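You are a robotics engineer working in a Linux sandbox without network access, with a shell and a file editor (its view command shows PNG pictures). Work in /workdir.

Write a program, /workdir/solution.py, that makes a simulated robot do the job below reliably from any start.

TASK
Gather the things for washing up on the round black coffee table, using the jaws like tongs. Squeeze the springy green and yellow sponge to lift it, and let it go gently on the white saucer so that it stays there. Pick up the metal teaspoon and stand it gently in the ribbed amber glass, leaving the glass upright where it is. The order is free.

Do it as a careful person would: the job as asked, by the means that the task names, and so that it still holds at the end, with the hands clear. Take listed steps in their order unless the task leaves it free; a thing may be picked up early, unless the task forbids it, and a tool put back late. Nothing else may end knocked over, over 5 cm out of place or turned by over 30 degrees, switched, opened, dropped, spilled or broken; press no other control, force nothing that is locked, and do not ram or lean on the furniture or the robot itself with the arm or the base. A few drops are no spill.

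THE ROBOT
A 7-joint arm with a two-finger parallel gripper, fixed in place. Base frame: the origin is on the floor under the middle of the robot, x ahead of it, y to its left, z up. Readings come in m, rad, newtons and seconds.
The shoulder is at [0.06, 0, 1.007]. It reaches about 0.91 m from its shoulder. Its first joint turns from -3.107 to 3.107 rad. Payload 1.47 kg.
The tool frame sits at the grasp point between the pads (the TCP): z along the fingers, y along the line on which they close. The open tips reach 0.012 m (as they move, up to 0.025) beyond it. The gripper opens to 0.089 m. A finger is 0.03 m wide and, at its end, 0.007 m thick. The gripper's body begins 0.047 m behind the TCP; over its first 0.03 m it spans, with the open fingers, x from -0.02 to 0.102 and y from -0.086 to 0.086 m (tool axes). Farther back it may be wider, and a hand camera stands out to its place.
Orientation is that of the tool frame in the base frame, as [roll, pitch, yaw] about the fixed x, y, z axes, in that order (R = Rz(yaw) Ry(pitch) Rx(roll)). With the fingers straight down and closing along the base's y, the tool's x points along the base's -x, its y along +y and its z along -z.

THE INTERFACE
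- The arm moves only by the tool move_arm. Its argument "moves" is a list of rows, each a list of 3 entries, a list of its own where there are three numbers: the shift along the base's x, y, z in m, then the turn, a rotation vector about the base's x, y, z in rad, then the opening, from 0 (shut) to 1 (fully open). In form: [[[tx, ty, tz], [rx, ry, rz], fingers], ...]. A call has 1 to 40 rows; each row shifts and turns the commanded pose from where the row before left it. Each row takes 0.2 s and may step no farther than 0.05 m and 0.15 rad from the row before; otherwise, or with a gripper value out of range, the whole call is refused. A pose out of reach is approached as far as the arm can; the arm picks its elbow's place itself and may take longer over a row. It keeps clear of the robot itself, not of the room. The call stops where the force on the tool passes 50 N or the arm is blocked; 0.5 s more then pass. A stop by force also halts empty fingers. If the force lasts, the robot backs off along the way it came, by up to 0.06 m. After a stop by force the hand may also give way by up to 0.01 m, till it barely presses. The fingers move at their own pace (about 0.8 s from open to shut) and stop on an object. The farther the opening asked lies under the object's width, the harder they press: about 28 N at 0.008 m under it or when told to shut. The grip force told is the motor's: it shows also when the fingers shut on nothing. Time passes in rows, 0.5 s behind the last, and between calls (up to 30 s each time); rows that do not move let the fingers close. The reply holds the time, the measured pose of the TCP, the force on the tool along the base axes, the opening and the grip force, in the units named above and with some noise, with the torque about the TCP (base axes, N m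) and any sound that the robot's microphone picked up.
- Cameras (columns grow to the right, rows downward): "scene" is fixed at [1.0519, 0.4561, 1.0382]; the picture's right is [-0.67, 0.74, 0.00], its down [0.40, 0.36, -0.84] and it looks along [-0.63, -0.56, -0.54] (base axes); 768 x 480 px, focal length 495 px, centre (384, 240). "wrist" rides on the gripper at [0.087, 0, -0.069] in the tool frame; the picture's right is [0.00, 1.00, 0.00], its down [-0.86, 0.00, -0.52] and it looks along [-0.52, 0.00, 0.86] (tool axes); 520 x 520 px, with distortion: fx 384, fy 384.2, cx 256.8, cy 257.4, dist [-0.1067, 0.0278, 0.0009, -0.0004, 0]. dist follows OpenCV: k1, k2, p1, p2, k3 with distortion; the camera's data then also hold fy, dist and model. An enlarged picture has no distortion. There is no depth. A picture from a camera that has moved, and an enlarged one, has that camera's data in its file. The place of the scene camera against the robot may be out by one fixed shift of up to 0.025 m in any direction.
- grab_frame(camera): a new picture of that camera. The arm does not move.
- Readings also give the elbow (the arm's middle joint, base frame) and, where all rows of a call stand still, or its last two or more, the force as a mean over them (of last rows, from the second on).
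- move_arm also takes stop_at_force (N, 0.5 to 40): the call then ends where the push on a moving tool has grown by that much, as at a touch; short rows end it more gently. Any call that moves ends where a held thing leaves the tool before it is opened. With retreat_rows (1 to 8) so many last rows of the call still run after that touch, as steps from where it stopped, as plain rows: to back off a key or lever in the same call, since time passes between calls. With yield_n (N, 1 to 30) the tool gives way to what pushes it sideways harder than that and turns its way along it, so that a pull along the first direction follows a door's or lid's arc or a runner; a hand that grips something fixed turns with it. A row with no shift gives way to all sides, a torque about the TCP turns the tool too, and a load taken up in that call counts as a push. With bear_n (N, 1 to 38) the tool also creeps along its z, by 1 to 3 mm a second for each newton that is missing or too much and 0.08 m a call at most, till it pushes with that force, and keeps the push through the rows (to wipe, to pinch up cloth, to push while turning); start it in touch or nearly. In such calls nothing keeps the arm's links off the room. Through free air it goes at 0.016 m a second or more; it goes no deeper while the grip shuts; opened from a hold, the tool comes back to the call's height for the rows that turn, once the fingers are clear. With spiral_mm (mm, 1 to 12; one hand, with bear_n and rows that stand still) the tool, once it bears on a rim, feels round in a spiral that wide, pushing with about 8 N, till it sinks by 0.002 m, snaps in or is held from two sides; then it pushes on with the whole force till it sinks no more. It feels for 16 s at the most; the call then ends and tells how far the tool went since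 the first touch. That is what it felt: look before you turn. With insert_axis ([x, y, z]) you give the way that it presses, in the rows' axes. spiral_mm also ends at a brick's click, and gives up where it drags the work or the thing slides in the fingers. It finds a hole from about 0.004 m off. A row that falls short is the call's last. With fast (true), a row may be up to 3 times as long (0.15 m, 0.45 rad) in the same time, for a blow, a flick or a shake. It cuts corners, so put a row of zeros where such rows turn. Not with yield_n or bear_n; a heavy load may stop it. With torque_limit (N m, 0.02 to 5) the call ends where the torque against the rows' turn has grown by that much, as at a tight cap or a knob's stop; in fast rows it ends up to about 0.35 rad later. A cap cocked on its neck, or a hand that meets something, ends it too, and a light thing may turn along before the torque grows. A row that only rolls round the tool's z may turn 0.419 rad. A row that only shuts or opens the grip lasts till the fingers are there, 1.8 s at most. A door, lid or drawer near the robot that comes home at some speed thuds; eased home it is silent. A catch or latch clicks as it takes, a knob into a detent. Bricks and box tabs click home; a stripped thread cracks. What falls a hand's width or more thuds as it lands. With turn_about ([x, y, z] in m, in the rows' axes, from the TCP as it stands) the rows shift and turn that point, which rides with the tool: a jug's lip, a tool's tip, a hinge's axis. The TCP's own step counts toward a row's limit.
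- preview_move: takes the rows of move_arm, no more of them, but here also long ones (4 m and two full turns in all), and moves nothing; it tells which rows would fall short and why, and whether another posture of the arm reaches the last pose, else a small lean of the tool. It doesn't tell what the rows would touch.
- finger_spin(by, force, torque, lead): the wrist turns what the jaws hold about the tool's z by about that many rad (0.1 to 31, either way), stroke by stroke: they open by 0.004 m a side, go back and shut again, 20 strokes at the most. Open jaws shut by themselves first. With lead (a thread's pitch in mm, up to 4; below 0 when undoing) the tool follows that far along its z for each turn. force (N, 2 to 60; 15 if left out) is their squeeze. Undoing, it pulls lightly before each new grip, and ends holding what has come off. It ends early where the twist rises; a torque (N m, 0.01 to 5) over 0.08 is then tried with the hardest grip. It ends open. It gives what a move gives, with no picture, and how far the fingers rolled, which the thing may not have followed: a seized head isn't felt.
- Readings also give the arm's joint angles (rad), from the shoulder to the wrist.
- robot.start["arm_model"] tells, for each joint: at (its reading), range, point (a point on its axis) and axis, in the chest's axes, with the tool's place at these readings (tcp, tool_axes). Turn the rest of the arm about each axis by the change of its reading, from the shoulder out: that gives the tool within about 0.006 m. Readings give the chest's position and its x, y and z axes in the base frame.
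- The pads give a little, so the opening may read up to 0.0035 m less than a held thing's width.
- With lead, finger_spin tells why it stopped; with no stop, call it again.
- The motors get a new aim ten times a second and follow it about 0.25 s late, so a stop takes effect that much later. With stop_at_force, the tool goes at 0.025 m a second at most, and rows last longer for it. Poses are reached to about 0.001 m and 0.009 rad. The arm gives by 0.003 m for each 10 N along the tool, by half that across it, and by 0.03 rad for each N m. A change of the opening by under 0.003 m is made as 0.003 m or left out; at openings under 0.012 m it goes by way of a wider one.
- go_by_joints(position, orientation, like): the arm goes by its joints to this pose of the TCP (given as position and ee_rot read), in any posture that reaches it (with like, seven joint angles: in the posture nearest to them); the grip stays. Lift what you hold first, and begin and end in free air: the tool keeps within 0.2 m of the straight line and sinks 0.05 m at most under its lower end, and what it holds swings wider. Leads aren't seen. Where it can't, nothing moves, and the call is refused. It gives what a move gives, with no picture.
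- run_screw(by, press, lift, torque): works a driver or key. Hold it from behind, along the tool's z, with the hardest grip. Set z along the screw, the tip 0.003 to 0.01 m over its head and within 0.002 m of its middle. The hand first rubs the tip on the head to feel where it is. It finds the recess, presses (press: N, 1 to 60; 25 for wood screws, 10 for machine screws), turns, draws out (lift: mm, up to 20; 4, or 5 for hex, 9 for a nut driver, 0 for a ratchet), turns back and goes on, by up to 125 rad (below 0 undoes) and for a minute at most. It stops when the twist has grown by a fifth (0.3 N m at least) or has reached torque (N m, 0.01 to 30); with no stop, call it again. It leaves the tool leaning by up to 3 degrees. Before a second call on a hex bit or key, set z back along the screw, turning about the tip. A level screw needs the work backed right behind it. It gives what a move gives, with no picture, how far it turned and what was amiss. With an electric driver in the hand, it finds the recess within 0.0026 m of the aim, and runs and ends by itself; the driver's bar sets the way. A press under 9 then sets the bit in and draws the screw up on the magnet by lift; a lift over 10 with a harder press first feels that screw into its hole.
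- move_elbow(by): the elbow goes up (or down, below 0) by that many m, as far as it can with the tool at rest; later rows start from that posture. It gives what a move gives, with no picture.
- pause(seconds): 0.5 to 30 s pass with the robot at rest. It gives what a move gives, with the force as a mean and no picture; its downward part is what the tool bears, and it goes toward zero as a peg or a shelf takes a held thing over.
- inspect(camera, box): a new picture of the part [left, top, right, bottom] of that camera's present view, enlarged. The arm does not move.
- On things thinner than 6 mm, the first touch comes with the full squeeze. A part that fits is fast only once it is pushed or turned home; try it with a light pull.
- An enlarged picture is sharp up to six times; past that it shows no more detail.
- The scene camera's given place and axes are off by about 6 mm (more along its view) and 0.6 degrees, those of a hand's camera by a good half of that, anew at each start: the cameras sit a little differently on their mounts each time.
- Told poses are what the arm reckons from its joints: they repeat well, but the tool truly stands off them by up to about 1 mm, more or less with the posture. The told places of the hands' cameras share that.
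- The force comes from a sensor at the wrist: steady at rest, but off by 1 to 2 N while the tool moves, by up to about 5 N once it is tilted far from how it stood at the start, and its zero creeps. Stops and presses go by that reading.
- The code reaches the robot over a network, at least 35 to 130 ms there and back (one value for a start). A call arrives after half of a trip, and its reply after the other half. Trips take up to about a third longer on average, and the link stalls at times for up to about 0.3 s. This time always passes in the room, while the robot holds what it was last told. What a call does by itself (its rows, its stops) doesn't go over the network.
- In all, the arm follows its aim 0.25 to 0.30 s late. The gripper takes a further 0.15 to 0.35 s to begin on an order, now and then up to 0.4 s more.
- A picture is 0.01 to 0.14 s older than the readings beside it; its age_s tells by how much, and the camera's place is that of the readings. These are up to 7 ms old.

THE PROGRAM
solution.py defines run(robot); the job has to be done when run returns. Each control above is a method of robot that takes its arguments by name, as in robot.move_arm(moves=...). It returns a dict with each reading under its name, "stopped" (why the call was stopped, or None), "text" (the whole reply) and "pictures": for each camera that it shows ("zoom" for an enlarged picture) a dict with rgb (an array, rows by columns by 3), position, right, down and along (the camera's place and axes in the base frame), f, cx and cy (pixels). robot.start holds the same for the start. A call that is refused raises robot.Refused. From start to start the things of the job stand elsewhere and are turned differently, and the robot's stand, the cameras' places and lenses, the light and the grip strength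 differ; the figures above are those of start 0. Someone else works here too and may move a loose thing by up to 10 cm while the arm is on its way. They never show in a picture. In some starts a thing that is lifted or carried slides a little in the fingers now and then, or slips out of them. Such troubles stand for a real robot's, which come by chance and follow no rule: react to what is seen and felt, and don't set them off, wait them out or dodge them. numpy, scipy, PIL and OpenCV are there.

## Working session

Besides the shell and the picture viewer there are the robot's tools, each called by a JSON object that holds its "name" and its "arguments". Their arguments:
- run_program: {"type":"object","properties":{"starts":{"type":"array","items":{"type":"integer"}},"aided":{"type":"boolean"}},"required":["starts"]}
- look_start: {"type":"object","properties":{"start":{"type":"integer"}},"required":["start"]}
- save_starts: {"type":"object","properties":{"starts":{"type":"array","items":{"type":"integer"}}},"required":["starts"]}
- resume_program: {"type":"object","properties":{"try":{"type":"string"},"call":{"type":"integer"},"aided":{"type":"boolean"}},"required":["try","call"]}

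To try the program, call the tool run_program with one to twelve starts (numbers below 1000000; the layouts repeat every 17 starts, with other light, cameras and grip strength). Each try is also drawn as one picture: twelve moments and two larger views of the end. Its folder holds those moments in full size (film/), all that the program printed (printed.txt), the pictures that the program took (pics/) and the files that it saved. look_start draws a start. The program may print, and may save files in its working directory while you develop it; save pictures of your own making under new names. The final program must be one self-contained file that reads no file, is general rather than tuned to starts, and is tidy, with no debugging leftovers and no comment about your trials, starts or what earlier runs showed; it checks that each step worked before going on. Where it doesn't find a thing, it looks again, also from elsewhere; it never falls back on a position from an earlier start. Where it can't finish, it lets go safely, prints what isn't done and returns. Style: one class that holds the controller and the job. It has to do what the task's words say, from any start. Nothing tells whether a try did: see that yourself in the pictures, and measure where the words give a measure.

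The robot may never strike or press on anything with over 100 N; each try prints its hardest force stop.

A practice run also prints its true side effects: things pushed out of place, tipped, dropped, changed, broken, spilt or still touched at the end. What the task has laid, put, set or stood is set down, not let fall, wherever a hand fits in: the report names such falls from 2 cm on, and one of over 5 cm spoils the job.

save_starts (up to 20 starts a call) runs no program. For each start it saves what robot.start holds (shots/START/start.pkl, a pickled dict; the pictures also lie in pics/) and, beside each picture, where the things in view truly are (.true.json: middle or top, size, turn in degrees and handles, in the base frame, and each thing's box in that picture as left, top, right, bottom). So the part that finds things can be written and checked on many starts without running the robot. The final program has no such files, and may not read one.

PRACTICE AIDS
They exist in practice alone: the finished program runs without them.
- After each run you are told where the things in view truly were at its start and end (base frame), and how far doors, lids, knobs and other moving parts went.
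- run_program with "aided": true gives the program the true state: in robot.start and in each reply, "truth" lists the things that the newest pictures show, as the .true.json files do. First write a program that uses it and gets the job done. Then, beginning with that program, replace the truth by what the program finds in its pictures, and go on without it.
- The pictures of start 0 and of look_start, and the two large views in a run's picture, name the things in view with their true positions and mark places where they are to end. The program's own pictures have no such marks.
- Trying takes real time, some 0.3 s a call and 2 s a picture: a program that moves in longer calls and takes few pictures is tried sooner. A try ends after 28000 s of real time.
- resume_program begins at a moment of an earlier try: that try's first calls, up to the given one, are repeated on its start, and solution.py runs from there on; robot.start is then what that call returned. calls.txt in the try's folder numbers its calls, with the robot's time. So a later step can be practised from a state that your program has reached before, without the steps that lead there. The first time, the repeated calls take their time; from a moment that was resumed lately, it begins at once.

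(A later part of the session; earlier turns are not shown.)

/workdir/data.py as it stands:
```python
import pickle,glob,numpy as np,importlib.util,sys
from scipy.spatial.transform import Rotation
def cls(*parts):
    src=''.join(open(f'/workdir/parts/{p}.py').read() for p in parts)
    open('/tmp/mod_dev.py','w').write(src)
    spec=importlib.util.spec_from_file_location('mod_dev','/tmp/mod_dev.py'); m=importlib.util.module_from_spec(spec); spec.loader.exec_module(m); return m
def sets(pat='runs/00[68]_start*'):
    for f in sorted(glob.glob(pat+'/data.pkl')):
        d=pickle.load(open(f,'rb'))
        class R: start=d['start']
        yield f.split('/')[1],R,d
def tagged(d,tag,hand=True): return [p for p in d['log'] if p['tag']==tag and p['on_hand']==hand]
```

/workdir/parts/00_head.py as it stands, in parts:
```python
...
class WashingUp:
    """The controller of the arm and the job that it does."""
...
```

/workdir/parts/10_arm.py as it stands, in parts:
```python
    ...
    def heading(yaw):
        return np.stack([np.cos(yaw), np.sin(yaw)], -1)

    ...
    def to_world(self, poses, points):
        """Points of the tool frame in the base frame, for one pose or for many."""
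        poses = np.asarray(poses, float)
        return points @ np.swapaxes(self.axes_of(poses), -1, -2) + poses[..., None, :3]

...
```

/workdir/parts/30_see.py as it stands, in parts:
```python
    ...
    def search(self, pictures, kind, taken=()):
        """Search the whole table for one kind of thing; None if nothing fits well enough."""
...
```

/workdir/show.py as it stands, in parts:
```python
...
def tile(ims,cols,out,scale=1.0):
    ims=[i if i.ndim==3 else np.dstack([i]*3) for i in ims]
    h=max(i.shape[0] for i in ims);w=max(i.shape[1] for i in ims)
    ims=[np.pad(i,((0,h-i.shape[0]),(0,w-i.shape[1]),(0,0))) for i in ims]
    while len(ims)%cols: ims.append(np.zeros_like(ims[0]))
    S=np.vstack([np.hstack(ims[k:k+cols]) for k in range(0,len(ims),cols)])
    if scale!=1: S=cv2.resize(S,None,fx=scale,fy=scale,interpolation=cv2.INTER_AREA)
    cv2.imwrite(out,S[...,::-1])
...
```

{"name": "run_program", "arguments": {"starts": [101,102,103,104,105,106,107,108,109,110,111,112], "aided": true}}

```text
start 101: the program ran to its end; ended at 320 s after 168 calls; force stops 0; side effects: none; picture: runs/010_start101/film.png
truly, at the start (base frame, m): sponge middle [0.587, 0.377, 0.441]; saucer middle [0.394, 0.299, 0.435], turned 45.0 degrees; teaspoon middle [0.535, 0.186, 0.432], turned 135.0 degrees; used amber glass middle [0.503, 0.022, 0.486], turned 131.0 degrees; used clear glass middle [0.388, 0.144, 0.484], turned 45.0 degrees
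truly, at the end (base frame, m): sponge middle [0.395, 0.299, 0.452]; saucer middle [0.394, 0.299, 0.435], turned 45.0 degrees; teaspoon middle [0.502, -0.001, 0.504], turned 90.0 degrees; used amber glass middle [0.503, 0.022, 0.486], turned 131.0 degrees; used clear glass middle [0.388, 0.144, 0.484], turned 45.0 degrees; used paper cup middle [0.655, 0.19, 0.464], turned 165.0 degrees; used smoked glass middle [0.658, 0.292, 0.486], turned 45.0 degrees; round coffee table middle [0.523, 0.199, 0.212], turned 45.0 degrees
!! STOP 113 stopped in row 6: the held thing left the tool; the commande
Trouble: the arm was stopped (stopped in row 6: the held thing left the tool; the commanded pose is now the measured one).
The sponge is in its place.
The spoon is in its place.

start 102: the program ran to its end; ended at 295 s after 142 calls; force stops 0; side effects: none; picture: runs/010_start102/film.png
truly, at the start (base frame, m): sponge middle [0.698, 0.165, 0.441]; saucer middle [0.512, 0.074, 0.435], turned 45.0 degrees; teaspoon middle [0.653, -0.039, 0.432], turned 135.0 degrees; used amber glass middle [0.605, -0.218, 0.486], turned -144.0 degrees; used clear glass middle [0.506, -0.081, 0.484], turned 45.0 degrees
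truly, at the end (base frame, m): sponge middle [0.513, 0.075, 0.452]; saucer middle [0.512, 0.074, 0.435], turned 45.0 degrees; teaspoon middle [0.603, -0.198, 0.503], turned -80.0 degrees; used amber glass middle [0.605, -0.218, 0.486], turned -144.0 degrees; used clear glass middle [0.506, -0.081, 0.484], turned 45.0 degrees; used paper cup middle [0.773, -0.036, 0.464], turned 165.0 degrees; used smoked glass middle [0.776, 0.066, 0.486], turned 45.0 degrees; round coffee table middle [0.641, -0.027, 0.212], turned 45.0 degrees
The sponge is in its place.
The spoon is in its place.

start 103: the program ran to its end; ended at 269 s after 141 calls; force stops 0; side effects: none; picture: runs/010_start103/film.png
truly, at the start (base frame, m): sponge middle [0.44, 0.387, 0.441]; saucer middle [0.314, 0.45, 0.435], turned 45.0 degrees; teaspoon middle [0.462, 0.155, 0.432], turned 37.0 degrees; used amber glass middle [0.398, 0.218, 0.486], turned -126.0 degrees; used clear glass middle [0.308, 0.295, 0.484], turned 45.0 degrees; used paper cup middle [0.575, 0.34, 0.464], turned 165.0 degrees; used smoked glass middle [0.578, 0.442, 0.486], turned 45.0 degrees
truly, at the end (base frame, m): sponge middle [0.315, 0.451, 0.452]; saucer middle [0.314, 0.45, 0.435], turned 45.0 degrees; teaspoon middle [0.398, 0.202, 0.502], turned 91.0 degrees; used amber glass middle [0.398, 0.218, 0.486], turned -126.0 degrees; used clear glass middle [0.308, 0.295, 0.484], turned 45.0 degrees; used paper cup middle [0.575, 0.34, 0.464], turned 165.0 degrees; used smoked glass middle [0.578, 0.442, 0.486], turned 45.0 degrees; round coffee table middle [0.443, 0.349, 0.212], turned 45.0 degrees
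The sponge is in its place.
The spoon is in its place.

start 104: the program ran to its end; ended at 288 s after 149 calls; force stops 0; side effects: none; picture: runs/010_start104/film.png
truly, at the start (base frame, m): sponge middle [0.57, 0.048, 0.441]; saucer middle [0.686, 0.133, 0.435], turned -135.0 degrees; teaspoon middle [0.537, 0.216, 0.432], turned 56.0 degrees; used amber glass middle [0.578, 0.369, 0.486], turned 55.0 degrees; used paper cup middle [0.424, 0.243, 0.464], turned -15.0 degrees; used smoked glass middle [0.421, 0.141, 0.486], turned -135.0 degrees
truly, at the end (base frame, m): sponge middle [0.69, 0.135, 0.452]; saucer middle [0.686, 0.133, 0.435], turned -135.0 degrees; teaspoon middle [0.586, 0.363, 0.499], turned 126.0 degrees; used amber glass middle [0.578, 0.369, 0.486], turned 55.0 degrees; used clear glass middle [0.691, 0.288, 0.484], turned -135.0 degrees; used paper cup middle [0.424, 0.243, 0.464], turned -15.0 degrees; used smoked glass middle [0.421, 0.141, 0.486], turned -135.0 degrees; round coffee table middle [0.556, 0.234, 0.212], turned -135.0 degrees
The amber glass does not show where it was.
The sponge is in its place.
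The spoon is in its place.

start 105: the program ran to its end; ended at 263 s after 140 calls; force stops 0; side effects: none; picture: runs/010_start105/film.png
truly, at the start (base frame, m): sponge middle [0.471, 0.218, 0.441]; saucer middle [0.625, 0.285, 0.435], turned -135.0 degrees; teaspoon middle [0.484, 0.399, 0.432], turned -45.0 degrees; used amber glass middle [0.481, 0.538, 0.486], turned -39.0 degrees; used smoked glass middle [0.361, 0.293, 0.486], turned -135.0 degrees; used paper cup middle [0.364, 0.395, 0.464], turned -15.0 degrees
truly, at the end (base frame, m): sponge middle [0.626, 0.286, 0.452]; saucer middle [0.625, 0.285, 0.435], turned -135.0 degrees; teaspoon middle [0.497, 0.537, 0.501], turned 168.0 degrees; used amber glass middle [0.481, 0.538, 0.486], turned -39.0 degrees; used clear glass middle [0.631, 0.44, 0.484], turned -135.0 degrees; used paper cup middle [0.364, 0.395, 0.464], turned -15.0 degrees; used smoked glass middle [0.361, 0.293, 0.486], turned -135.0 degrees; round coffee table middle [0.496, 0.386, 0.212], turned -135.0 degrees
The sponge is in its place.
The spoon is in its place.

start 106: the program ran to its end; ended at 191 s after 107 calls; force stops 0; side effects: none; picture: runs/010_start106/film.png
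truly, at the start (base frame, m): sponge middle [0.503, 0.061, 0.441]; saucer middle [0.635, 0.154, 0.435], turned -135.0 degrees; teaspoon middle [0.506, 0.295, 0.432], turned 132.0 degrees; used amber glass middle [0.505, 0.444, 0.486], turned -123.0 degrees; used paper cup middle [0.374, 0.263, 0.464], turned -15.0 degrees; used smoked glass middle [0.371, 0.162, 0.486], turned -135.0 degrees
truly, at the end (base frame, m): sponge middle [0.636, 0.153, 0.452]; saucer middle [0.635, 0.154, 0.435], turned -135.0 degrees; teaspoon middle [0.516, 0.431, 0.502], turned 132.0 degrees; used amber glass middle [0.505, 0.444, 0.486], turned -123.0 degrees; used clear glass middle [0.641, 0.309, 0.484], turned -135.0 degrees; used paper cup middle [0.374, 0.263, 0.464], turned -15.0 degrees; used smoked glass middle [0.371, 0.162, 0.486], turned -135.0 degrees
The sponge is in its place.
The spoon is in its place.

start 107: the program ran to its end; ended at 198 s after 104 calls; force stops 0; side effects: none; picture: runs/010_start107/film.png
truly, at the start (base frame, m): sponge middle [0.548, 0.009, 0.441]; saucer middle [0.698, 0.066, 0.435], turned -45.0 degrees; teaspoon middle [0.511, 0.237, 0.432], turned 130.0 degrees; used amber glass middle [0.559, 0.361, 0.486], turned -82.0 degrees; used clear glass middle [0.71, 0.236, 0.484], turned -135.0 degrees; used smoked glass middle [0.439, 0.089, 0.486], turned -135.0 degrees; used paper cup middle [0.442, 0.191, 0.464], turned -15.0 degrees
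truly, at the end (base frame, m): sponge middle [0.7, 0.065, 0.452]; saucer middle [0.698, 0.066, 0.435], turned -45.0 degrees; teaspoon middle [0.571, 0.35, 0.502], turned 130.0 degrees; used amber glass middle [0.559, 0.361, 0.486], turned -82.0 degrees; used clear glass middle [0.71, 0.236, 0.484], turned -135.0 degrees; used paper cup middle [0.442, 0.191, 0.464], turned -15.0 degrees; used smoked glass middle [0.439, 0.089, 0.486], turned -135.0 degrees
The sponge is in its place.
The spoon is in its place.

start 108: the program ran to its end; ended at 478 s after 251 calls; force stops 0; side effects: none; picture: runs/010_start108/film.png
truly, at the start (base frame, m): sponge middle [0.53, 0.338, 0.441]; saucer middle [0.351, 0.267, 0.435], turned 45.0 degrees; teaspoon middle [0.493, 0.154, 0.432], turned 135.0 degrees; used amber glass middle [0.476, 0.026, 0.486], turned -43.0 degrees; used clear glass middle [0.345, 0.112, 0.484], turned 45.0 degrees; used smoked glass middle [0.616, 0.259, 0.486], turned 45.0 degrees
truly, at the end (base frame, m): sponge middle [0.353, 0.267, 0.452]; saucer middle [0.351, 0.267, 0.435], turned 45.0 degrees; teaspoon middle [0.47, 0.043, 0.502], turned -69.0 degrees; used amber glass middle [0.476, 0.026, 0.486], turned -43.0 degrees; used clear glass middle [0.345, 0.112, 0.484], turned 45.0 degrees; used paper cup middle [0.613, 0.157, 0.464], turned 165.0 degrees; used smoked glass middle [0.616, 0.259, 0.486], turned 45.0 degrees; round coffee table middle [0.48, 0.166, 0.212], turned 45.0 degrees
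The sponge does not show where it was.
Trouble: the way to the sponge has to be planned anew.
!! STOP 67 stopped in row 3: the held thing left the tool; the commande
Trouble: the arm was stopped (stopped in row 3: the held thing left the tool; the commanded pose is now the measured one).
Trouble: the fingers have no good hold of the spoon.
Trouble: the fingers have no good hold of the spoon.
The sponge is in its place.
The spoon is in its place.

start 109: the program ran to its end; ended at 199 s after 105 calls; force stops 0; side effects: none; picture: runs/010_start109/film.png
truly, at the start (base frame, m): sponge middle [0.438, 0.535, 0.441]; saucer middle [0.32, 0.444, 0.435], turned 45.0 degrees; teaspoon middle [0.357, 0.218, 0.432], turned -137.0 degrees; used amber glass middle [0.511, 0.174, 0.486], turned 147.0 degrees; used clear glass middle [0.314, 0.289, 0.484], turned 45.0 degrees
truly, at the end (base frame, m): sponge middle [0.319, 0.445, 0.452]; saucer middle [0.32, 0.444, 0.435], turned 45.0 degrees; teaspoon middle [0.519, 0.187, 0.501], turned -123.0 degrees; used amber glass middle [0.511, 0.174, 0.486], turned 147.0 degrees; used paper cup middle [0.582, 0.334, 0.464], turned 165.0 degrees; used clear glass middle [0.314, 0.289, 0.484], turned 45.0 degrees; used smoked glass middle [0.585, 0.436, 0.486], turned 45.0 degrees; round coffee table middle [0.449, 0.343, 0.212], turned 45.0 degrees
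The sponge is in its place.
The spoon is in its place.

start 110: the program ran to its end; ended at 273 s after 139 calls; force stops 0; side effects: none; picture: runs/010_start110/film.png
truly, at the start (base frame, m): sponge middle [0.61, 0.316, 0.441]; saucer middle [0.448, 0.222, 0.435], turned 45.0 degrees; teaspoon middle [0.589, 0.109, 0.432], turned 135.0 degrees; used amber glass middle [0.595, -0.031, 0.486], turned 105.0 degrees
truly, at the end (base frame, m): sponge middle [0.449, 0.225, 0.452]; saucer middle [0.448, 0.222, 0.435], turned 45.0 degrees; teaspoon middle [0.597, -0.049, 0.502], turned 90.0 degrees; used amber glass middle [0.595, -0.031, 0.486], turned 105.0 degrees; used clear glass middle [0.442, 0.067, 0.484], turned 45.0 degrees; used paper cup middle [0.709, 0.113, 0.464], turned 165.0 degrees; used smoked glass middle [0.712, 0.214, 0.486], turned 45.0 degrees; round coffee table middle [0.577, 0.121, 0.212], turned 45.0 degrees
The sponge is in its place.
The spoon is in its place.

start 111: the program ran to its end; ended at 262 s after 142 calls; force stops 0; side effects: none; picture: runs/010_start111/film.png
truly, at the start (base frame, m): sponge middle [0.618, 0.4, 0.441]; saucer middle [0.469, 0.294, 0.435], turned 45.0 degrees; teaspoon middle [0.611, 0.181, 0.432], turned 135.0 degrees; used amber glass middle [0.622, 0.026, 0.486], turned -81.0 degrees; used clear glass middle [0.463, 0.14, 0.484], turned 45.0 degrees; used paper cup middle [0.731, 0.185, 0.464], turned 165.0 degrees
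truly, at the end (base frame, m): sponge middle [0.47, 0.296, 0.452]; saucer middle [0.469, 0.294, 0.435], turned 45.0 degrees; teaspoon middle [0.622, 0.003, 0.504], turned 92.0 degrees; used amber glass middle [0.622, 0.026, 0.486], turned -81.0 degrees; used clear glass middle [0.463, 0.14, 0.484], turned 45.0 degrees; used paper cup middle [0.731, 0.185, 0.464], turned 165.0 degrees; used smoked glass middle [0.734, 0.287, 0.486], turned 45.0 degrees; round coffee table middle [0.598, 0.194, 0.212], turned 45.0 degrees
The sponge is in its place.
The spoon is in its place.

start 112: the program ran to its end; ended at 305 s after 148 calls; force stops 0; side effects: none; picture: runs/010_start112/film.png
truly, at the start (base frame, m): sponge middle [0.488, 0.289, 0.441]; saucer middle [0.409, 0.123, 0.435], turned 90.0 degrees; teaspoon middle [0.589, 0.143, 0.432], turned -180.0 degrees; used amber glass middle [0.737, 0.075, 0.486], turned -158.0 degrees; used clear glass middle [0.515, 0.009, 0.484], turned 90.0 degrees
truly, at the end (base frame, m): sponge middle [0.41, 0.124, 0.452]; saucer middle [0.409, 0.123, 0.435], turned 90.0 degrees; teaspoon middle [0.737, 0.09, 0.501], turned -98.0 degrees; used amber glass middle [0.737, 0.075, 0.486], turned -158.0 degrees; used paper cup middle [0.672, 0.231, 0.464], turned -150.0 degrees; used smoked glass middle [0.602, 0.305, 0.486], turned 90.0 degrees; used clear glass middle [0.515, 0.009, 0.484], turned 90.0 degrees; round coffee table middle [0.572, 0.143, 0.212], turned 90.0 degrees
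The sponge is in its place.
The spoon is in its place.
```

```bash
cd /workdir && cat > stats.py <<'E'
import sys,re,pickle,glob,numpy as np
np.set_printoptions(suppress=True,precision=1,linewidth=200)
N={'spoon':'teaspoon','saucer':'saucer','sponge':'sponge'}
for f in sorted(glob.glob(sys.argv[1])):
    d=pickle.load(open(f+'/data.pkl','rb')); L=open(f+'/log.txt').read()
    p=next(p for p in d['log'] if p['things'])
    e={k:1000*(v['xy']-p['truth'][N.get(k,'used '+k)]['centre'][:2]) for k,v in p['things'].items()} if p['truth'] else {}
    offs=[np.hypot(*map(float,m[1].split())) for m in re.findall(r'check (sponge|spoon|saucer|ribbed glass) 0.008 off \[(.*?)\] fit (0\.[5-9])',L)]
    print(f[5:],'mount',p['mount']*1000,' '.join(f'{k[:3]} {np.linalg.norm(v):.1f}' for k,v in e.items()),f'| close off med {np.median(offs):.1f} max {max(offs):.1f}','| spoon fits',re.findall(r'spoon \[.*?\] \S+ (\S+?);',L),'dz',re.findall(r'touch dz (\S+)',L),'handle',re.findall(r'standing handle.*fit (\S+)',L))
E
python3 stats.py 'runs/010*'; grep -v "pause\|w 0.08[89]" runs/010_start104/log.txt | cut -c1-170 | grep -B3 -A12 "check ribbed" | tail -42
```

```text
010_start101 mount [ 2.9 -0.4  1.   5.7 -0.4 -0.8] sau 1.0 spo 0.4 spo 1.2 cle 2.6 pap 2.5 amb 1.3 smo 1.5 | close off med 1.0 max 5.6 | spoon fits ['0.63', '0.64', '0.63', '0.66'] dz ['0.0002', '0.0001', '-0.0063'] handle ['0.58']
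010_start102 mount [ 1.1  1.4 -0.   0.2  0.9 -5.9] sau 0.8 spo 1.4 spo 1.2 cle 1.4 pap 3.0 amb 1.5 smo 1.4 | close off med 0.9 max 4.3 | spoon fits ['0.78', '0.77', '0.74'] dz ['0.0015', '0.0002', '-0.0047'] handle ['0.51']
010_start103 mount [ 2.8 -1.  -1.8  1.9  7.1 -6. ] sau 0.8 spo 0.9 spo 1.2 cle 1.8 pap 3.5 amb 1.3 smo 1.2 | close off med 1.7 max 5.3 | spoon fits ['0.51', '0.51', '0.62'] dz ['0.0008', '0.0003', '0.0005'] handle ['0.66']
010_start104 mount [ 3.  -1.8 -3.7  8.7  2.5 -0.8] sau 3.8 spo 3.5 spo 4.5 cle 3.6 pap 4.7 amb 3.8 smo 4.8 | close off med 2.9 max 6.9 | spoon fits ['0.50', '0.55', '0.55'] dz ['-0.0000', '0.0005', '0.0019'] handle ['0.61']
010_start105 mount [ 1.7 -0.6  0.3  0.5  1.6 -5.2] sau 1.3 spo 0.5 spo 0.4 cle 2.8 pap 2.7 amb 2.5 smo 1.9 | close off med 1.2 max 3.4 | spoon fits ['0.67', '0.65', '0.61'] dz ['0.0011', '-0.0002', '0.0003'] handle ['0.64']
010_start106 mount [-3.6 -0.8 -3.6 -1.6  6.9  1.8] sau 0.4 spo 0.6 spo 1.4 cle 1.6 pap 3.1 amb 2.3 smo 2.6 | close off med 1.1 max 3.6 | spoon fits ['0.64', '0.65'] dz ['-0.0004', '-0.0011'] handle ['0.68']
010_start107 mount [ 4.   2.5 -5.9 -1.8  1.  -5.2] sau 0.9 spo 1.0 spo 1.2 cle 1.8 pap 1.4 amb 2.3 smo 1.1 | close off med 1.8 max 4.8 | spoon fits ['0.52', '0.52'] dz ['-0.0001', '-0.0008'] handle ['0.75']
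010_start108 mount [-0.9  0.5 -7.9 -0.3 -1.   2.7] sau 1.6 spo 1.4 spo 1.6 cle 0.5 pap 2.7 amb 2.2 smo 3.0 | close off med 1.2 max 6.1 | spoon fits ['0.53', '0.59', '0.59', '0.60', '0.59', '0.60', '0.56'] dz ['0.0004', '0.0006', '-0.0049'] handle ['0.71']
010_start109 mount [-0.4 -0.3 -2.2 -5.4  7.8 -9.9] sau 1.4 spo 0.8 spo 1.8 cle 3.7 pap 3.0 amb 3.3 smo 1.5 | close off med 2.7 max 5.0 | spoon fits ['0.63', '0.63'] dz ['-0.0004', '-0.0035'] handle ['0.56']
010_start110 mount [-1.1 -1.8 -6.9 -8.7 -4.6 -3.4] sau 1.0 spo 0.4 spo 0.8 cle 1.8 pap 2.6 amb 1.9 smo 2.2 | close off med 2.1 max 5.6 | spoon fits ['0.65', '0.66', '0.67'] dz ['0.0007', '0.0001', '-0.0007'] handle ['0.48']
010_start111 mount [ 0.5  0.8 -7.6 -7.8 -1.1  1.6] sau 1.0 spo 0.4 spo 1.1 cle 1.3 pap 1.0 amb 0.5 smo 0.6 | close off med 1.1 max 2.2 | spoon fits ['0.70', '0.75', '0.71'] dz ['-0.0003', '-0.0002', '-0.0052'] handle ['0.64']
010_start112 mount [-0.1 -0.5  5.1 12.3  0.7  6.4] sau 1.6 spo 1.3 spo 1.9 cle 2.0 pap 1.8 amb 3.1 smo 1.1 | close off med 1.4 max 3.0 | spoon fits ['0.66', '0.67', '0.75'] dz ['-0.0006', '-0.0005', '0.0019'] handle ['0.58']
    check saucer 0.008 off [0.3 3.2] fit 0.35 shown 0.97
    check spoon 0.008 off [0.8 1. ] fit 0.78 shown 1.00
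    check sponge 0.008 off [ 6.  -0.9] fit 0.53 shown 1.00
    check ribbed glass 0.008 off [-0.1  2.1] fit 0.71 shown 0.39
  102 move_arm t 197.4 p [0.559, 0.0672, 0.4883] F [-0.2, -0.3, -0.1] w 0.0244 gf 0.0 
picture 23
    check spoon 0.008 off [ 0.5 -2.7] fit 0.52 shown 1.00
  105 move_arm t 200.5 p [0.5589, 0.0677, 0.4572] F [-0.2, -0.5, -0.1] w 0.0244 gf 0.1 
  107 move_arm t 203.5 p [0.5597, 0.0658, 0.4541] F [-0.4, -0.3, 0.2] w 0.0244 gf 0.0 stopped in row 7: the force on the tool changed by as much as was aske
  108 move_arm t 204.3 p [0.5585, 0.0663, 0.4539] F [-0.4, -0.4, 0.0] w 0.0244 gf 0.0 
  109 move_arm t 206.2 p [0.5591, 0.0671, 0.4541] F [-0.1, -0.3, 0.2] w 0.0085 gf 28.0 
  110 move_arm t 207.4 p [0.5588, 0.0668, 0.4793] F [0.0, -0.1, -0.3] w 0.0085 gf 28.1 
  111 move_arm t 214.9 p [0.5786, 0.3722, 0.7002] F [0.1, -0.3, 0.3] w 0.0085 gf 28.1 
picture 24
    check paper cup 0.008 off [ 2.7 -6.1] fit 0.78 shown 0.33
    check ribbed glass 0.008 off [-4.8  4.9] fit 0.61 shown 0.94
  114 move_arm t 218.5 p [0.4864, 0.2374, 0.8465] F [0.2, 0.0, 0.0] w 0.0085 gf 27.9 
picture 25
  117 move_arm t 224.2 p [0.5984, 0.2882, 0.8461] F [0.0, -0.4, -0.1] w 0.0085 gf 27.7 
picture 26
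  120 move_arm t 229.8 p [0.5865, 0.1675, 0.8459] F [-0.1, -0.1, 0.0] w 0.0085 gf 28.0 
picture 27
found in 3: saucer [0.6883 0.1296] 0 0.64; sponge [0.6915 0.1319] 80 0.85; clear glass [0.6965 0.2879] 0 0.54; paper cup [0.4198 0.2444] 0 0.50; amber glass [0.5799 0.372
  123 go_by_joints t 236.8 p [0.5593, 0.0673, 0.7249] F [0.0, -0.5, -0.3] w 0.0085 gf 27.8 
  124 move_arm t 237.6 p [0.5593, 0.0667, 0.6999] F [-0.1, -0.6, 0.2] w 0.0085 gf 28.3 
  125 move_arm t 243.1 p [0.5789, 0.3737, 0.6994] F [-0.1, -0.3, -0.2] w 0.0085 gf 28.1 
picture 28
  128 move_arm t 247.0 p [0.5802, 0.374, 0.7002] F [0.4, -0.4, 0.1] w 0.0085 gf 27.9 
```

```bash
cd /workdir && grep -v "pause\|w 0.08[89]\|^picture\|w 0.02[34]\|w 0.01[56]" runs/010_start108/log.txt | cut -c1-170 | head -75; grep -B4 -A3 "left the tool" runs/010_start101/log.txt | cut -c1-170
```

```text
mount [-0.8538  0.4825 -7.9042 -0.2577 -1.0248  2.6775] table [0.4812 0.1682]
found in 6: saucer [0.3525 0.2675] 0 0.92; spoon [0.4944 0.1543] 136 0.53; sponge [0.5315 0.3386] 83 0.75; clear glass [0.3454 0.1117] 0 0.66; paper cup [0.6138 0.1596] 0
plan sponge sponge_placings (array([0.532 , 0.3427, 0.4561]), array([ 83., -16.,   0.]))
    check sponge 0.008 off [-0.4  2.6] fit 0.67 shown 1.00
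    check sponge 0.008 off [-0.1  6.1] fit 0.57 shown 1.00
found in 3: saucer [0.3526 0.2677] 0 0.93; spoon [0.4945 0.1546] 136 0.59; sponge [0.5317 0.3388] 83 0.75; clear glass [0.3455 0.1137] 0 0.64; paper cup [0.6139 0.1601] 0
plan spoon standing_placings None
plan spoon shifting_placings (array([0.4917, 0.1574, 0.4499]), array([136.,  -0.,   0.]))
    check spoon 0.008 off [-0.9  0.3] fit 0.56 shown 1.00
    check spoon 0.008 off [-1.4  0.1] fit 0.70 shown 1.00
  66 move_arm t 114.0 p [0.4915, 0.1576, 0.4503] F [0.0, 0.3, 0.7] w 0.0062 gf 23.7 
  67 move_arm t 115.4 p [0.4916, 0.1575, 0.4761] F [-0.2, 0.1, 0.1] w 0.0 gf 20.9 stopped in row 3: the held thing left the tool; the commanded pose is 
found in 3: saucer [0.3526 0.2678] 0 0.93; spoon [0.4981 0.1533] 138 0.59; sponge [0.5316 0.3389] 83 0.76; clear glass [0.3454 0.1137] 0 0.65; paper cup [0.6146 0.1598] 0
plan sponge sponge_placings (array([0.5321, 0.343 , 0.4561]), array([ 83., -16.,   0.]))
  92 move_arm t 164.8 p [0.5325, 0.3445, 0.4572] F [-0.4, 1.5, 2.9] w 0.0503 gf 6.6 
  93 move_arm t 166.2 p [0.5324, 0.3435, 0.4805] F [-0.2, 0.9, -0.1] w 0.0499 gf 5.9 
  94 move_arm t 168.9 p [0.3534, 0.2737, 0.5003] F [-0.3, 0.6, -0.1] w 0.0499 gf 5.6 
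    check saucer 0.008 off [-0.8  0.9] fit 0.93 shown 0.64
placing [0.3535 0.2734 0.4682] [ 83. -16.  -0.]
  98 move_arm t 178.5 p [0.3533, 0.2743, 0.4686] F [-0.3, 0.4, 0.6] w 0.0499 gf 5.9 stopped in row 34: the force on the tool changed by as much as was ask
touch dz 0.0004
  99 move_arm t 180.9 p [0.3531, 0.2742, 0.4685] F [-0.2, 0.4, -0.1] w 0.078 gf 0.1 
  100 move_arm t 182.3 p [0.3526, 0.2738, 0.5084] F [-0.4, 0.6, -0.1] w 0.078 gf 0.2 
  101 move_arm t 183.9 p [0.3526, 0.2733, 0.6149] F [-0.3, 0.2, 0.6] w 0.078 gf 0.0 
found in 3: saucer [0.3525 0.2677] 0 0.93; spoon [0.4982 0.1527] 140 0.60; sponge [0.3541 0.2682] 84 0.85; clear glass [0.3453 0.1119] 0 0.65; paper cup [0.6139 0.1602] 0
plan spoon standing_placings None
plan spoon shifting_placings (array([0.4919, 0.1581, 0.4521]), array([140., -10.,   0.]))
    check spoon 0.008 off [-0.1 -0.5] fit 0.48 shown 1.00
    check spoon 0.008 off [-0.5 -1. ] fit 0.54 shown 1.00
  126 move_arm t 230.2 p [0.4922, 0.1585, 0.4527] F [0.1, 0.5, 0.8] w 0.0066 gf 24.6 
  127 move_arm t 231.5 p [0.4921, 0.1585, 0.478] F [-0.2, 0.8, 0.4] w 0.0031 gf 21.7 
  129 move_arm t 234.6 p [0.493, 0.1585, 0.4534] F [0.0, 0.3, 1.0] w 0.0031 gf 22.5 stopped in row 3: the force on the tool changed by as much as was aske
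found in 3: saucer [0.3524 0.2677] 0 0.93; spoon [0.4997 0.1561] 129 0.59; sponge [0.3541 0.268 ] 83 0.85; clear glass [0.3454 0.1125] 0 0.65; paper cup [0.6146 0.1597] 0
plan spoon standing_placings None
plan spoon shifting_placings (array([0.4972, 0.1591, 0.4499]), array([129.,  -0.,   0.]))
    check spoon 0.008 off [ 0.4 -0.8] fit 0.52 shown 1.00
    check spoon 0.008 off [-0.4 -0.8] fit 0.66 shown 1.00
  156 move_arm t 286.4 p [0.4972, 0.1597, 0.4505] F [0.3, 0.4, 0.0] w 0.0062 gf 24.2 
  157 move_arm t 287.6 p [0.4961, 0.1596, 0.4755] F [0.2, 0.7, 0.4] w 0.0 gf 17.8 
found in 3: saucer [0.3525 0.2676] 0 0.93; spoon [0.5062 0.1523] 129 0.60; sponge [0.3542 0.268 ] 84 0.85; clear glass [0.3454 0.1136] 0 0.65; paper cup [0.6139 0.16  ] 0
plan spoon standing_placings None
plan spoon shifting_placings (array([0.5009, 0.1588, 0.4521]), array([129., -10.,   0.]))
    check spoon 0.008 off [-0.9  0.4] fit 0.54 shown 1.00
    check spoon 0.008 off [-1.7  0.7] fit 0.72 shown 1.00
  185 move_arm t 340.8 p [0.5014, 0.1596, 0.4525] F [-0.3, 0.7, 0.5] w 0.0066 gf 25.0 
  186 move_arm t 342.0 p [0.5006, 0.1591, 0.4773] F [-0.3, 0.6, 0.1] w 0.0066 gf 24.9 
  187 move_arm t 350.6 p [0.501, 0.1848, 0.6161] F [0.2, 0.9, -0.6] w 0.0066 gf 24.7 
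  188 move_arm t 355.2 p [0.5018, 0.2006, 0.6146] F [0.4, 0.5, -0.2] w 0.0066 gf 24.8 
    check paper cup 0.008 off [-3.3 -1.3] fit 0.93 shown 0.45
  191 move_arm t 358.3 p [0.5028, 0.1996, 0.5003] F [0.6, 0.6, -0.3] w 0.0066 gf 24.8 
placing [0.5026 0.1996 0.4525] [-75. -10.   0.]
  194 move_arm t 361.2 p [0.5026, 0.1995, 0.4724] F [0.5, 0.3, -0.3] w 0.0066 gf 24.7 
  196 move_arm t 368.0 p [0.5031, 0.2001, 0.4531] F [0.3, 0.2, 0.1] w 0.0066 gf 24.7 stopped in row 26: the force on the tool changed by as much as was ask
touch dz 0.0006
found in 3: saucer [0.3527 0.2677] 0 0.93; spoon [0.5037 0.2066] 286 0.56; sponge [0.3543 0.2681] 83 0.86; clear glass [0.3456 0.1137] 0 0.65; paper cup [0.6146 0.1598] 0
plan spoon standing_placings (array([0.4933, 0.2442, 0.4532]), array([286.,  45.,   0.]))
    check spoon 0.008 off [-1.3  2.4] fit 0.66 shown 1.00
    check sponge 0.008 off [-0.8 -0.8] fit 0.79 shown 0.36
    check paper cup 0.008 off [-1.8 -0.1] fit 0.74 shown 1.00
    check ribbed glass 0.008 off [-2.   0.2] fit 0.68 shown 0.55
    check spoon 0.008 off [-0.6  0.1] fit 0.52 shown 1.00
  222 move_arm t 422.0 p [0.4924, 0.2444, 0.4535] F [0.0, 1.0, 0.5] w 0.0082 gf 24.7 
  223 move_arm t 423.2 p [0.4924, 0.2438, 0.478] F [-0.2, 1.0, 0.2] w 0.0082 gf 24.8 
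  224 move_arm t 428.6 p [0.4766, 0.0267, 0.7009] F [0.1, 0.3, -0.2] w 0.0082 gf 24.9 
    check ribbed glass 0.008 off [1.8 0.2] fit 0.70 shown 0.94
  227 move_arm t 432.4 p [0.4766, 0.0264, 0.6997] F [1.1, 0.4, -0.9] w 0.0082 gf 25.1 
    check ribbed glass 0.008 off [1.  0.1] fit 0.72 shown 0.69
held tip shift [1.5235 1.6627 1.5065]
placing [0.4762 0.0261 0.5482] [-70. -31.  -0.]
  230 move_arm t 440.1 p [0.4771, 0.0261, 0.5676] F [1.2, 0.2, -1.3] w 0.0074 gf 24.9 
  232 move_arm t 448.2 p [0.4773, 0.0263, 0.5433] F [0.8, 0.4, 0.1] w 0.0074 gf 24.5 stopped in row 33: the force on the tool changed by as much as was ask
touch dz -0.0049
found in 3: saucer [0.3525 0.2678] 0 0.93; sponge [0.3543 0.2682] 84 0.86; clear glass [0.3453 0.1125] 0 0.65; paper cup [0.6138 0.1599] 0 0.63; amber glass [0.4764 0.026
    check standing handle 0.005 off [ 1.2 -1. ] fit 0.71 shown 1.00
  109 move_arm t 209.1 p [0.5209, 0.2595, 0.4538] F [0.0, -0.6, 0.7] w 0.024 gf 0.0 stopped in row 7: the force on the tool changed by as much as was aske
  110 move_arm t 209.9 p [0.521, 0.2596, 0.4538] F [0.1, -0.5, 0.4] w 0.024 gf 0.1 
  111 move_arm t 211.5 p [0.521, 0.2596, 0.4538] F [0.4, -0.4, 0.3] w 0.0081 gf 28.0 
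  112 move_arm t 212.8 p [0.5206, 0.2595, 0.4792] F [0.2, -0.3, -0.2] w 0.0081 gf 27.6 
  113 move_arm t 214.6 p [0.5199, 0.2589, 0.5865] F [0.1, -0.2, 0.1] w 0.0 gf 22.7 stopped in row 6: the held thing left the tool; the commanded pose is 
  114 pause t 215.7 p [0.52, 0.259, 0.5864] F [0.3, -0.3, 0.0] w 0.0 gf 22.7 
  115 move_arm t 218.5 p [0.52, 0.2589, 0.5864] F [0.2, -0.2, 0.1] w 0.0159 gf 0.1 
  116 move_arm t 219.7 p [0.5192, 0.2586, 0.6145] F [0.2, -0.3, 0.0] w 0.0159 gf 0.0 
```

```bash
cd /workdir && cat > /tmp/a.py <<'E'
import sys,time,json,warnings,glob,re; sys.path.insert(0,'/workdir'); warnings.simplefilter('ignore')
from data import *; from show import tile
np.set_printoptions(suppress=True,precision=3,linewidth=200)
m=cls('00_head','10_arm','20_camera','30_see','40_plan')
ims=[]
for f in sorted(glob.glob('runs/009*')+glob.glob('runs/010*')):
    d=pickle.load(open(f+'/data.pkl','rb')); L=open(f+'/log.txt').read().split('\n')
    class R: start=d['start']
    w=m.WashingUp(R)
    for p in d['log']:
        if p['on_hand'] and not p['held'] and p['pose'][2]<0.5 and 'spoon' in p['things'] and np.linalg.norm(p['pose'][:2]-p['truth']['teaspoon']['centre'][:2])<0.06 and (p['free'][400,150]==0):
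            t=p['truth']['teaspoon']; tip=w.to_world(p['pose'],np.array([[0,0,.025]]))[0]
            fe=(tip[:2]-t['centre'][:2])@w.heading(np.radians(t['yaw']))+0.07
            after=[re.search(r'w (\S+) gf (\S+)',l).groups() for l in L if re.match(r'  \d+ move_arm',l) and p['call']+4<int(l.split()[0])<=p['call']+7]
            print(f[5:],p['call'],f'from end {fe:.3f}',np.degrees(p['pose'][4:]).round(),'flip',int(np.cos(p['pose'][3]-np.radians(t['yaw']))<0),t['size'],t['tilt'],t['foot_top_z'],after)
            if '108' in f: ims.append(p['rgb'][60:480,150:370])
tile(ims,5,'/tmp/a.png',1.4)
E
python3 /tmp/a.py
```

```text
009_start11 63 from end 0.062 [-20.  -0.] flip 0 [0.14, 0.029, 0.014] 0 [0.425, 0.439] [('0.0065', '27.3'), ('0.0', '13.6')]
009_start11 90 from end 0.072 [-20.   0.] flip 0 [0.14, 0.029, 0.014] 0 [0.425, 0.439] [('0.0059', '26.8'), ('0.0059', '26.8'), ('0.0059', '27.2')]
009_start11 125 from end 0.048 [45.  0.] flip 0 [0.14, 0.029, 0.014] 0 [0.425, 0.439] [('0.0081', '28.2'), ('0.0081', '27.7'), ('0.0081', '27.7')]
009_start14 63 from end 0.051 [-0.  0.] flip 0 [0.14, 0.029, 0.014] 0 [0.425, 0.439] [('0.008', '25.1'), ('0.008', '24.7'), ('0.0', '20.9')]
009_start14 92 from end 0.051 [-10.  -0.] flip 0 [0.14, 0.029, 0.014] 18 [0.421, 0.444] [('0.0068', '25.4'), ('0.0028', '22.1')]
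009_start14 122 from end 0.065 [10. -0.] flip 1 [0.14, 0.029, 0.014] 0 [0.425, 0.439] [('0.0068', '25.1'), ('0.0068', '24.6'), ('0.0068', '25.0')]
009_start14 157 from end 0.050 [40.  0.] flip 0 [0.14, 0.029, 0.014] 0 [0.425, 0.439] [('0.008', '24.9'), ('0.008', '24.8'), ('0.008', '24.9')]
010_start101 73 from end 0.064 [ 0. -0.] flip 0 [0.14, 0.029, 0.014] 0 [0.425, 0.439] [('0.0073', '27.7'), ('0.0073', '27.9'), ('0.0073', '27.7')]
010_start101 106 from end 0.048 [45. -0.] flip 0 [0.14, 0.029, 0.014] 0 [0.425, 0.439] [('0.0081', '28.0'), ('0.0081', '27.6'), ('0.0', '22.7')]
010_start101 136 from end 0.050 [40. -0.] flip 0 [0.14, 0.029, 0.014] 5 [0.424, 0.44] [('0.0081', '27.5'), ('0.0081', '28.2'), ('0.0076', '27.6')]
010_start102 74 from end 0.073 [ 0. -0.] flip 0 [0.14, 0.029, 0.014] 0 [0.425, 0.439] [('0.0063', '27.5'), ('0.0063', '27.2'), ('0.0063', '27.5')]
010_start102 108 from end 0.049 [45. -0.] flip 0 [0.14, 0.029, 0.014] 5 [0.424, 0.44] [('0.0081', '27.8'), ('0.0081', '27.9'), ('0.0078', '27.2')]
010_start103 71 from end 0.074 [40.  0.] flip 1 [0.14, 0.029, 0.014] 0 [0.425, 0.439] [('0.0064', '27.4'), ('0.0064', '27.0'), ('0.0064', '27.1')]
010_start103 109 from end 0.048 [45.  0.] flip 0 [0.14, 0.029, 0.014] 0 [0.425, 0.439] [('0.008', '27.7'), ('0.008', '27.5'), ('0.008', '28.5')]
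010_start104 70 from end 0.073 [10.  0.] flip 0 [0.14, 0.029, 0.014] 0 [0.425, 0.439] [('0.0064', '27.6'), ('0.0064', '27.1'), ('0.0064', '27.3')]
010_start104 104 from end 0.044 [45. -0.] flip 0 [0.14, 0.029, 0.014] 5 [0.424, 0.44] [('0.0085', '28.0'), ('0.0085', '28.1'), ('0.0085', '28.1')]
010_start105 71 from end 0.065 [ 0. -0.] flip 0 [0.14, 0.029, 0.014] 0 [0.425, 0.439] [('0.0071', '27.4'), ('0.0071', '27.7'), ('0.0071', '27.9')]
010_start105 108 from end 0.048 [45.  0.] flip 0 [0.14, 0.029, 0.014] 0 [0.425, 0.439] [('0.008', '27.8'), ('0.008', '27.6'), ('0.008', '27.5')]
010_start106 75 from end 0.051 [40.  0.] flip 0 [0.14, 0.029, 0.014] 0 [0.425, 0.439] [('0.008', '28.0'), ('0.008', '28.1'), ('0.008', '28.0')]
010_start107 72 from end 0.049 [45. -0.] flip 0 [0.14, 0.029, 0.014] 0 [0.425, 0.439] [('0.0082', '27.3'), ('0.0082', '27.9'), ('0.0082', '28.4')]
010_start108 61 from end 0.073 [0. 0.] flip 0 [0.14, 0.029, 0.014] 0 [0.425, 0.439] [('0.0062', '23.7'), ('0.0', '20.9')]
010_start108 121 from end 0.071 [-10.  -0.] flip 0 [0.14, 0.029, 0.014] 13 [0.422, 0.443] [('0.0066', '24.6'), ('0.0031', '21.7')]
010_start108 151 from end 0.074 [-0. -0.] flip 0 [0.14, 0.029, 0.014] 0 [0.425, 0.439] [('0.0062', '24.2'), ('0.0', '17.8')]
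010_start108 180 from end 0.072 [-10.  -0.] flip 0 [0.14, 0.029, 0.014] 5 [0.424, 0.44] [('0.0066', '25.0'), ('0.0066', '24.9'), ('0.0066', '24.7')]
010_start108 217 from end 0.048 [45.  0.] flip 0 [0.14, 0.029, 0.014] 5 [0.424, 0.44] [('0.0082', '24.7'), ('0.0082', '24.8'), ('0.0082', '24.9')]
010_start109 72 from end 0.050 [50. -0.] flip 0 [0.14, 0.029, 0.014] 0 [0.425, 0.439] [('0.0079', '27.8'), ('0.0079', '28.2'), ('0.0079', '26.9')]
010_start110 74 from end 0.073 [-0. -0.] flip 0 [0.14, 0.029, 0.014] 0 [0.425, 0.439] [('0.0064', '22.4'), ('0.0064', '22.2'), ('0.0064', '22.8')]
010_start110 107 from end 0.049 [45.  0.] flip 0 [0.14, 0.029, 0.014] 0 [0.425, 0.439] [('0.008', '23.1'), ('0.008', '22.9'), ('0.008', '22.6')]
010_start111 77 from end 0.074 [-0.  0.] flip 0 [0.14, 0.029, 0.014] 0 [0.425, 0.439] [('0.0064', '26.6'), ('0.0064', '26.9'), ('0.0064', '27.1')]
010_start111 110 from end 0.047 [45.  0.] flip 0 [0.14, 0.029, 0.014] 0 [0.425, 0.439] [('0.008', '27.6'), ('0.0076', '27.8'), ('0.0076', '27.5')]
010_start112 77 from end 0.076 [-0. -0.] flip 0 [0.14, 0.029, 0.014] 0 [0.425, 0.439] [('0.0065', '25.9'), ('0.0065', '26.1'), ('0.0065', '26.3')]
010_start112 114 from end 0.048 [45. -0.] flip 0 [0.14, 0.029, 0.014] 0 [0.425, 0.439] [('0.0081', '27.0'), ('0.0081', '26.5'), ('0.0081', '26.3')]
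```

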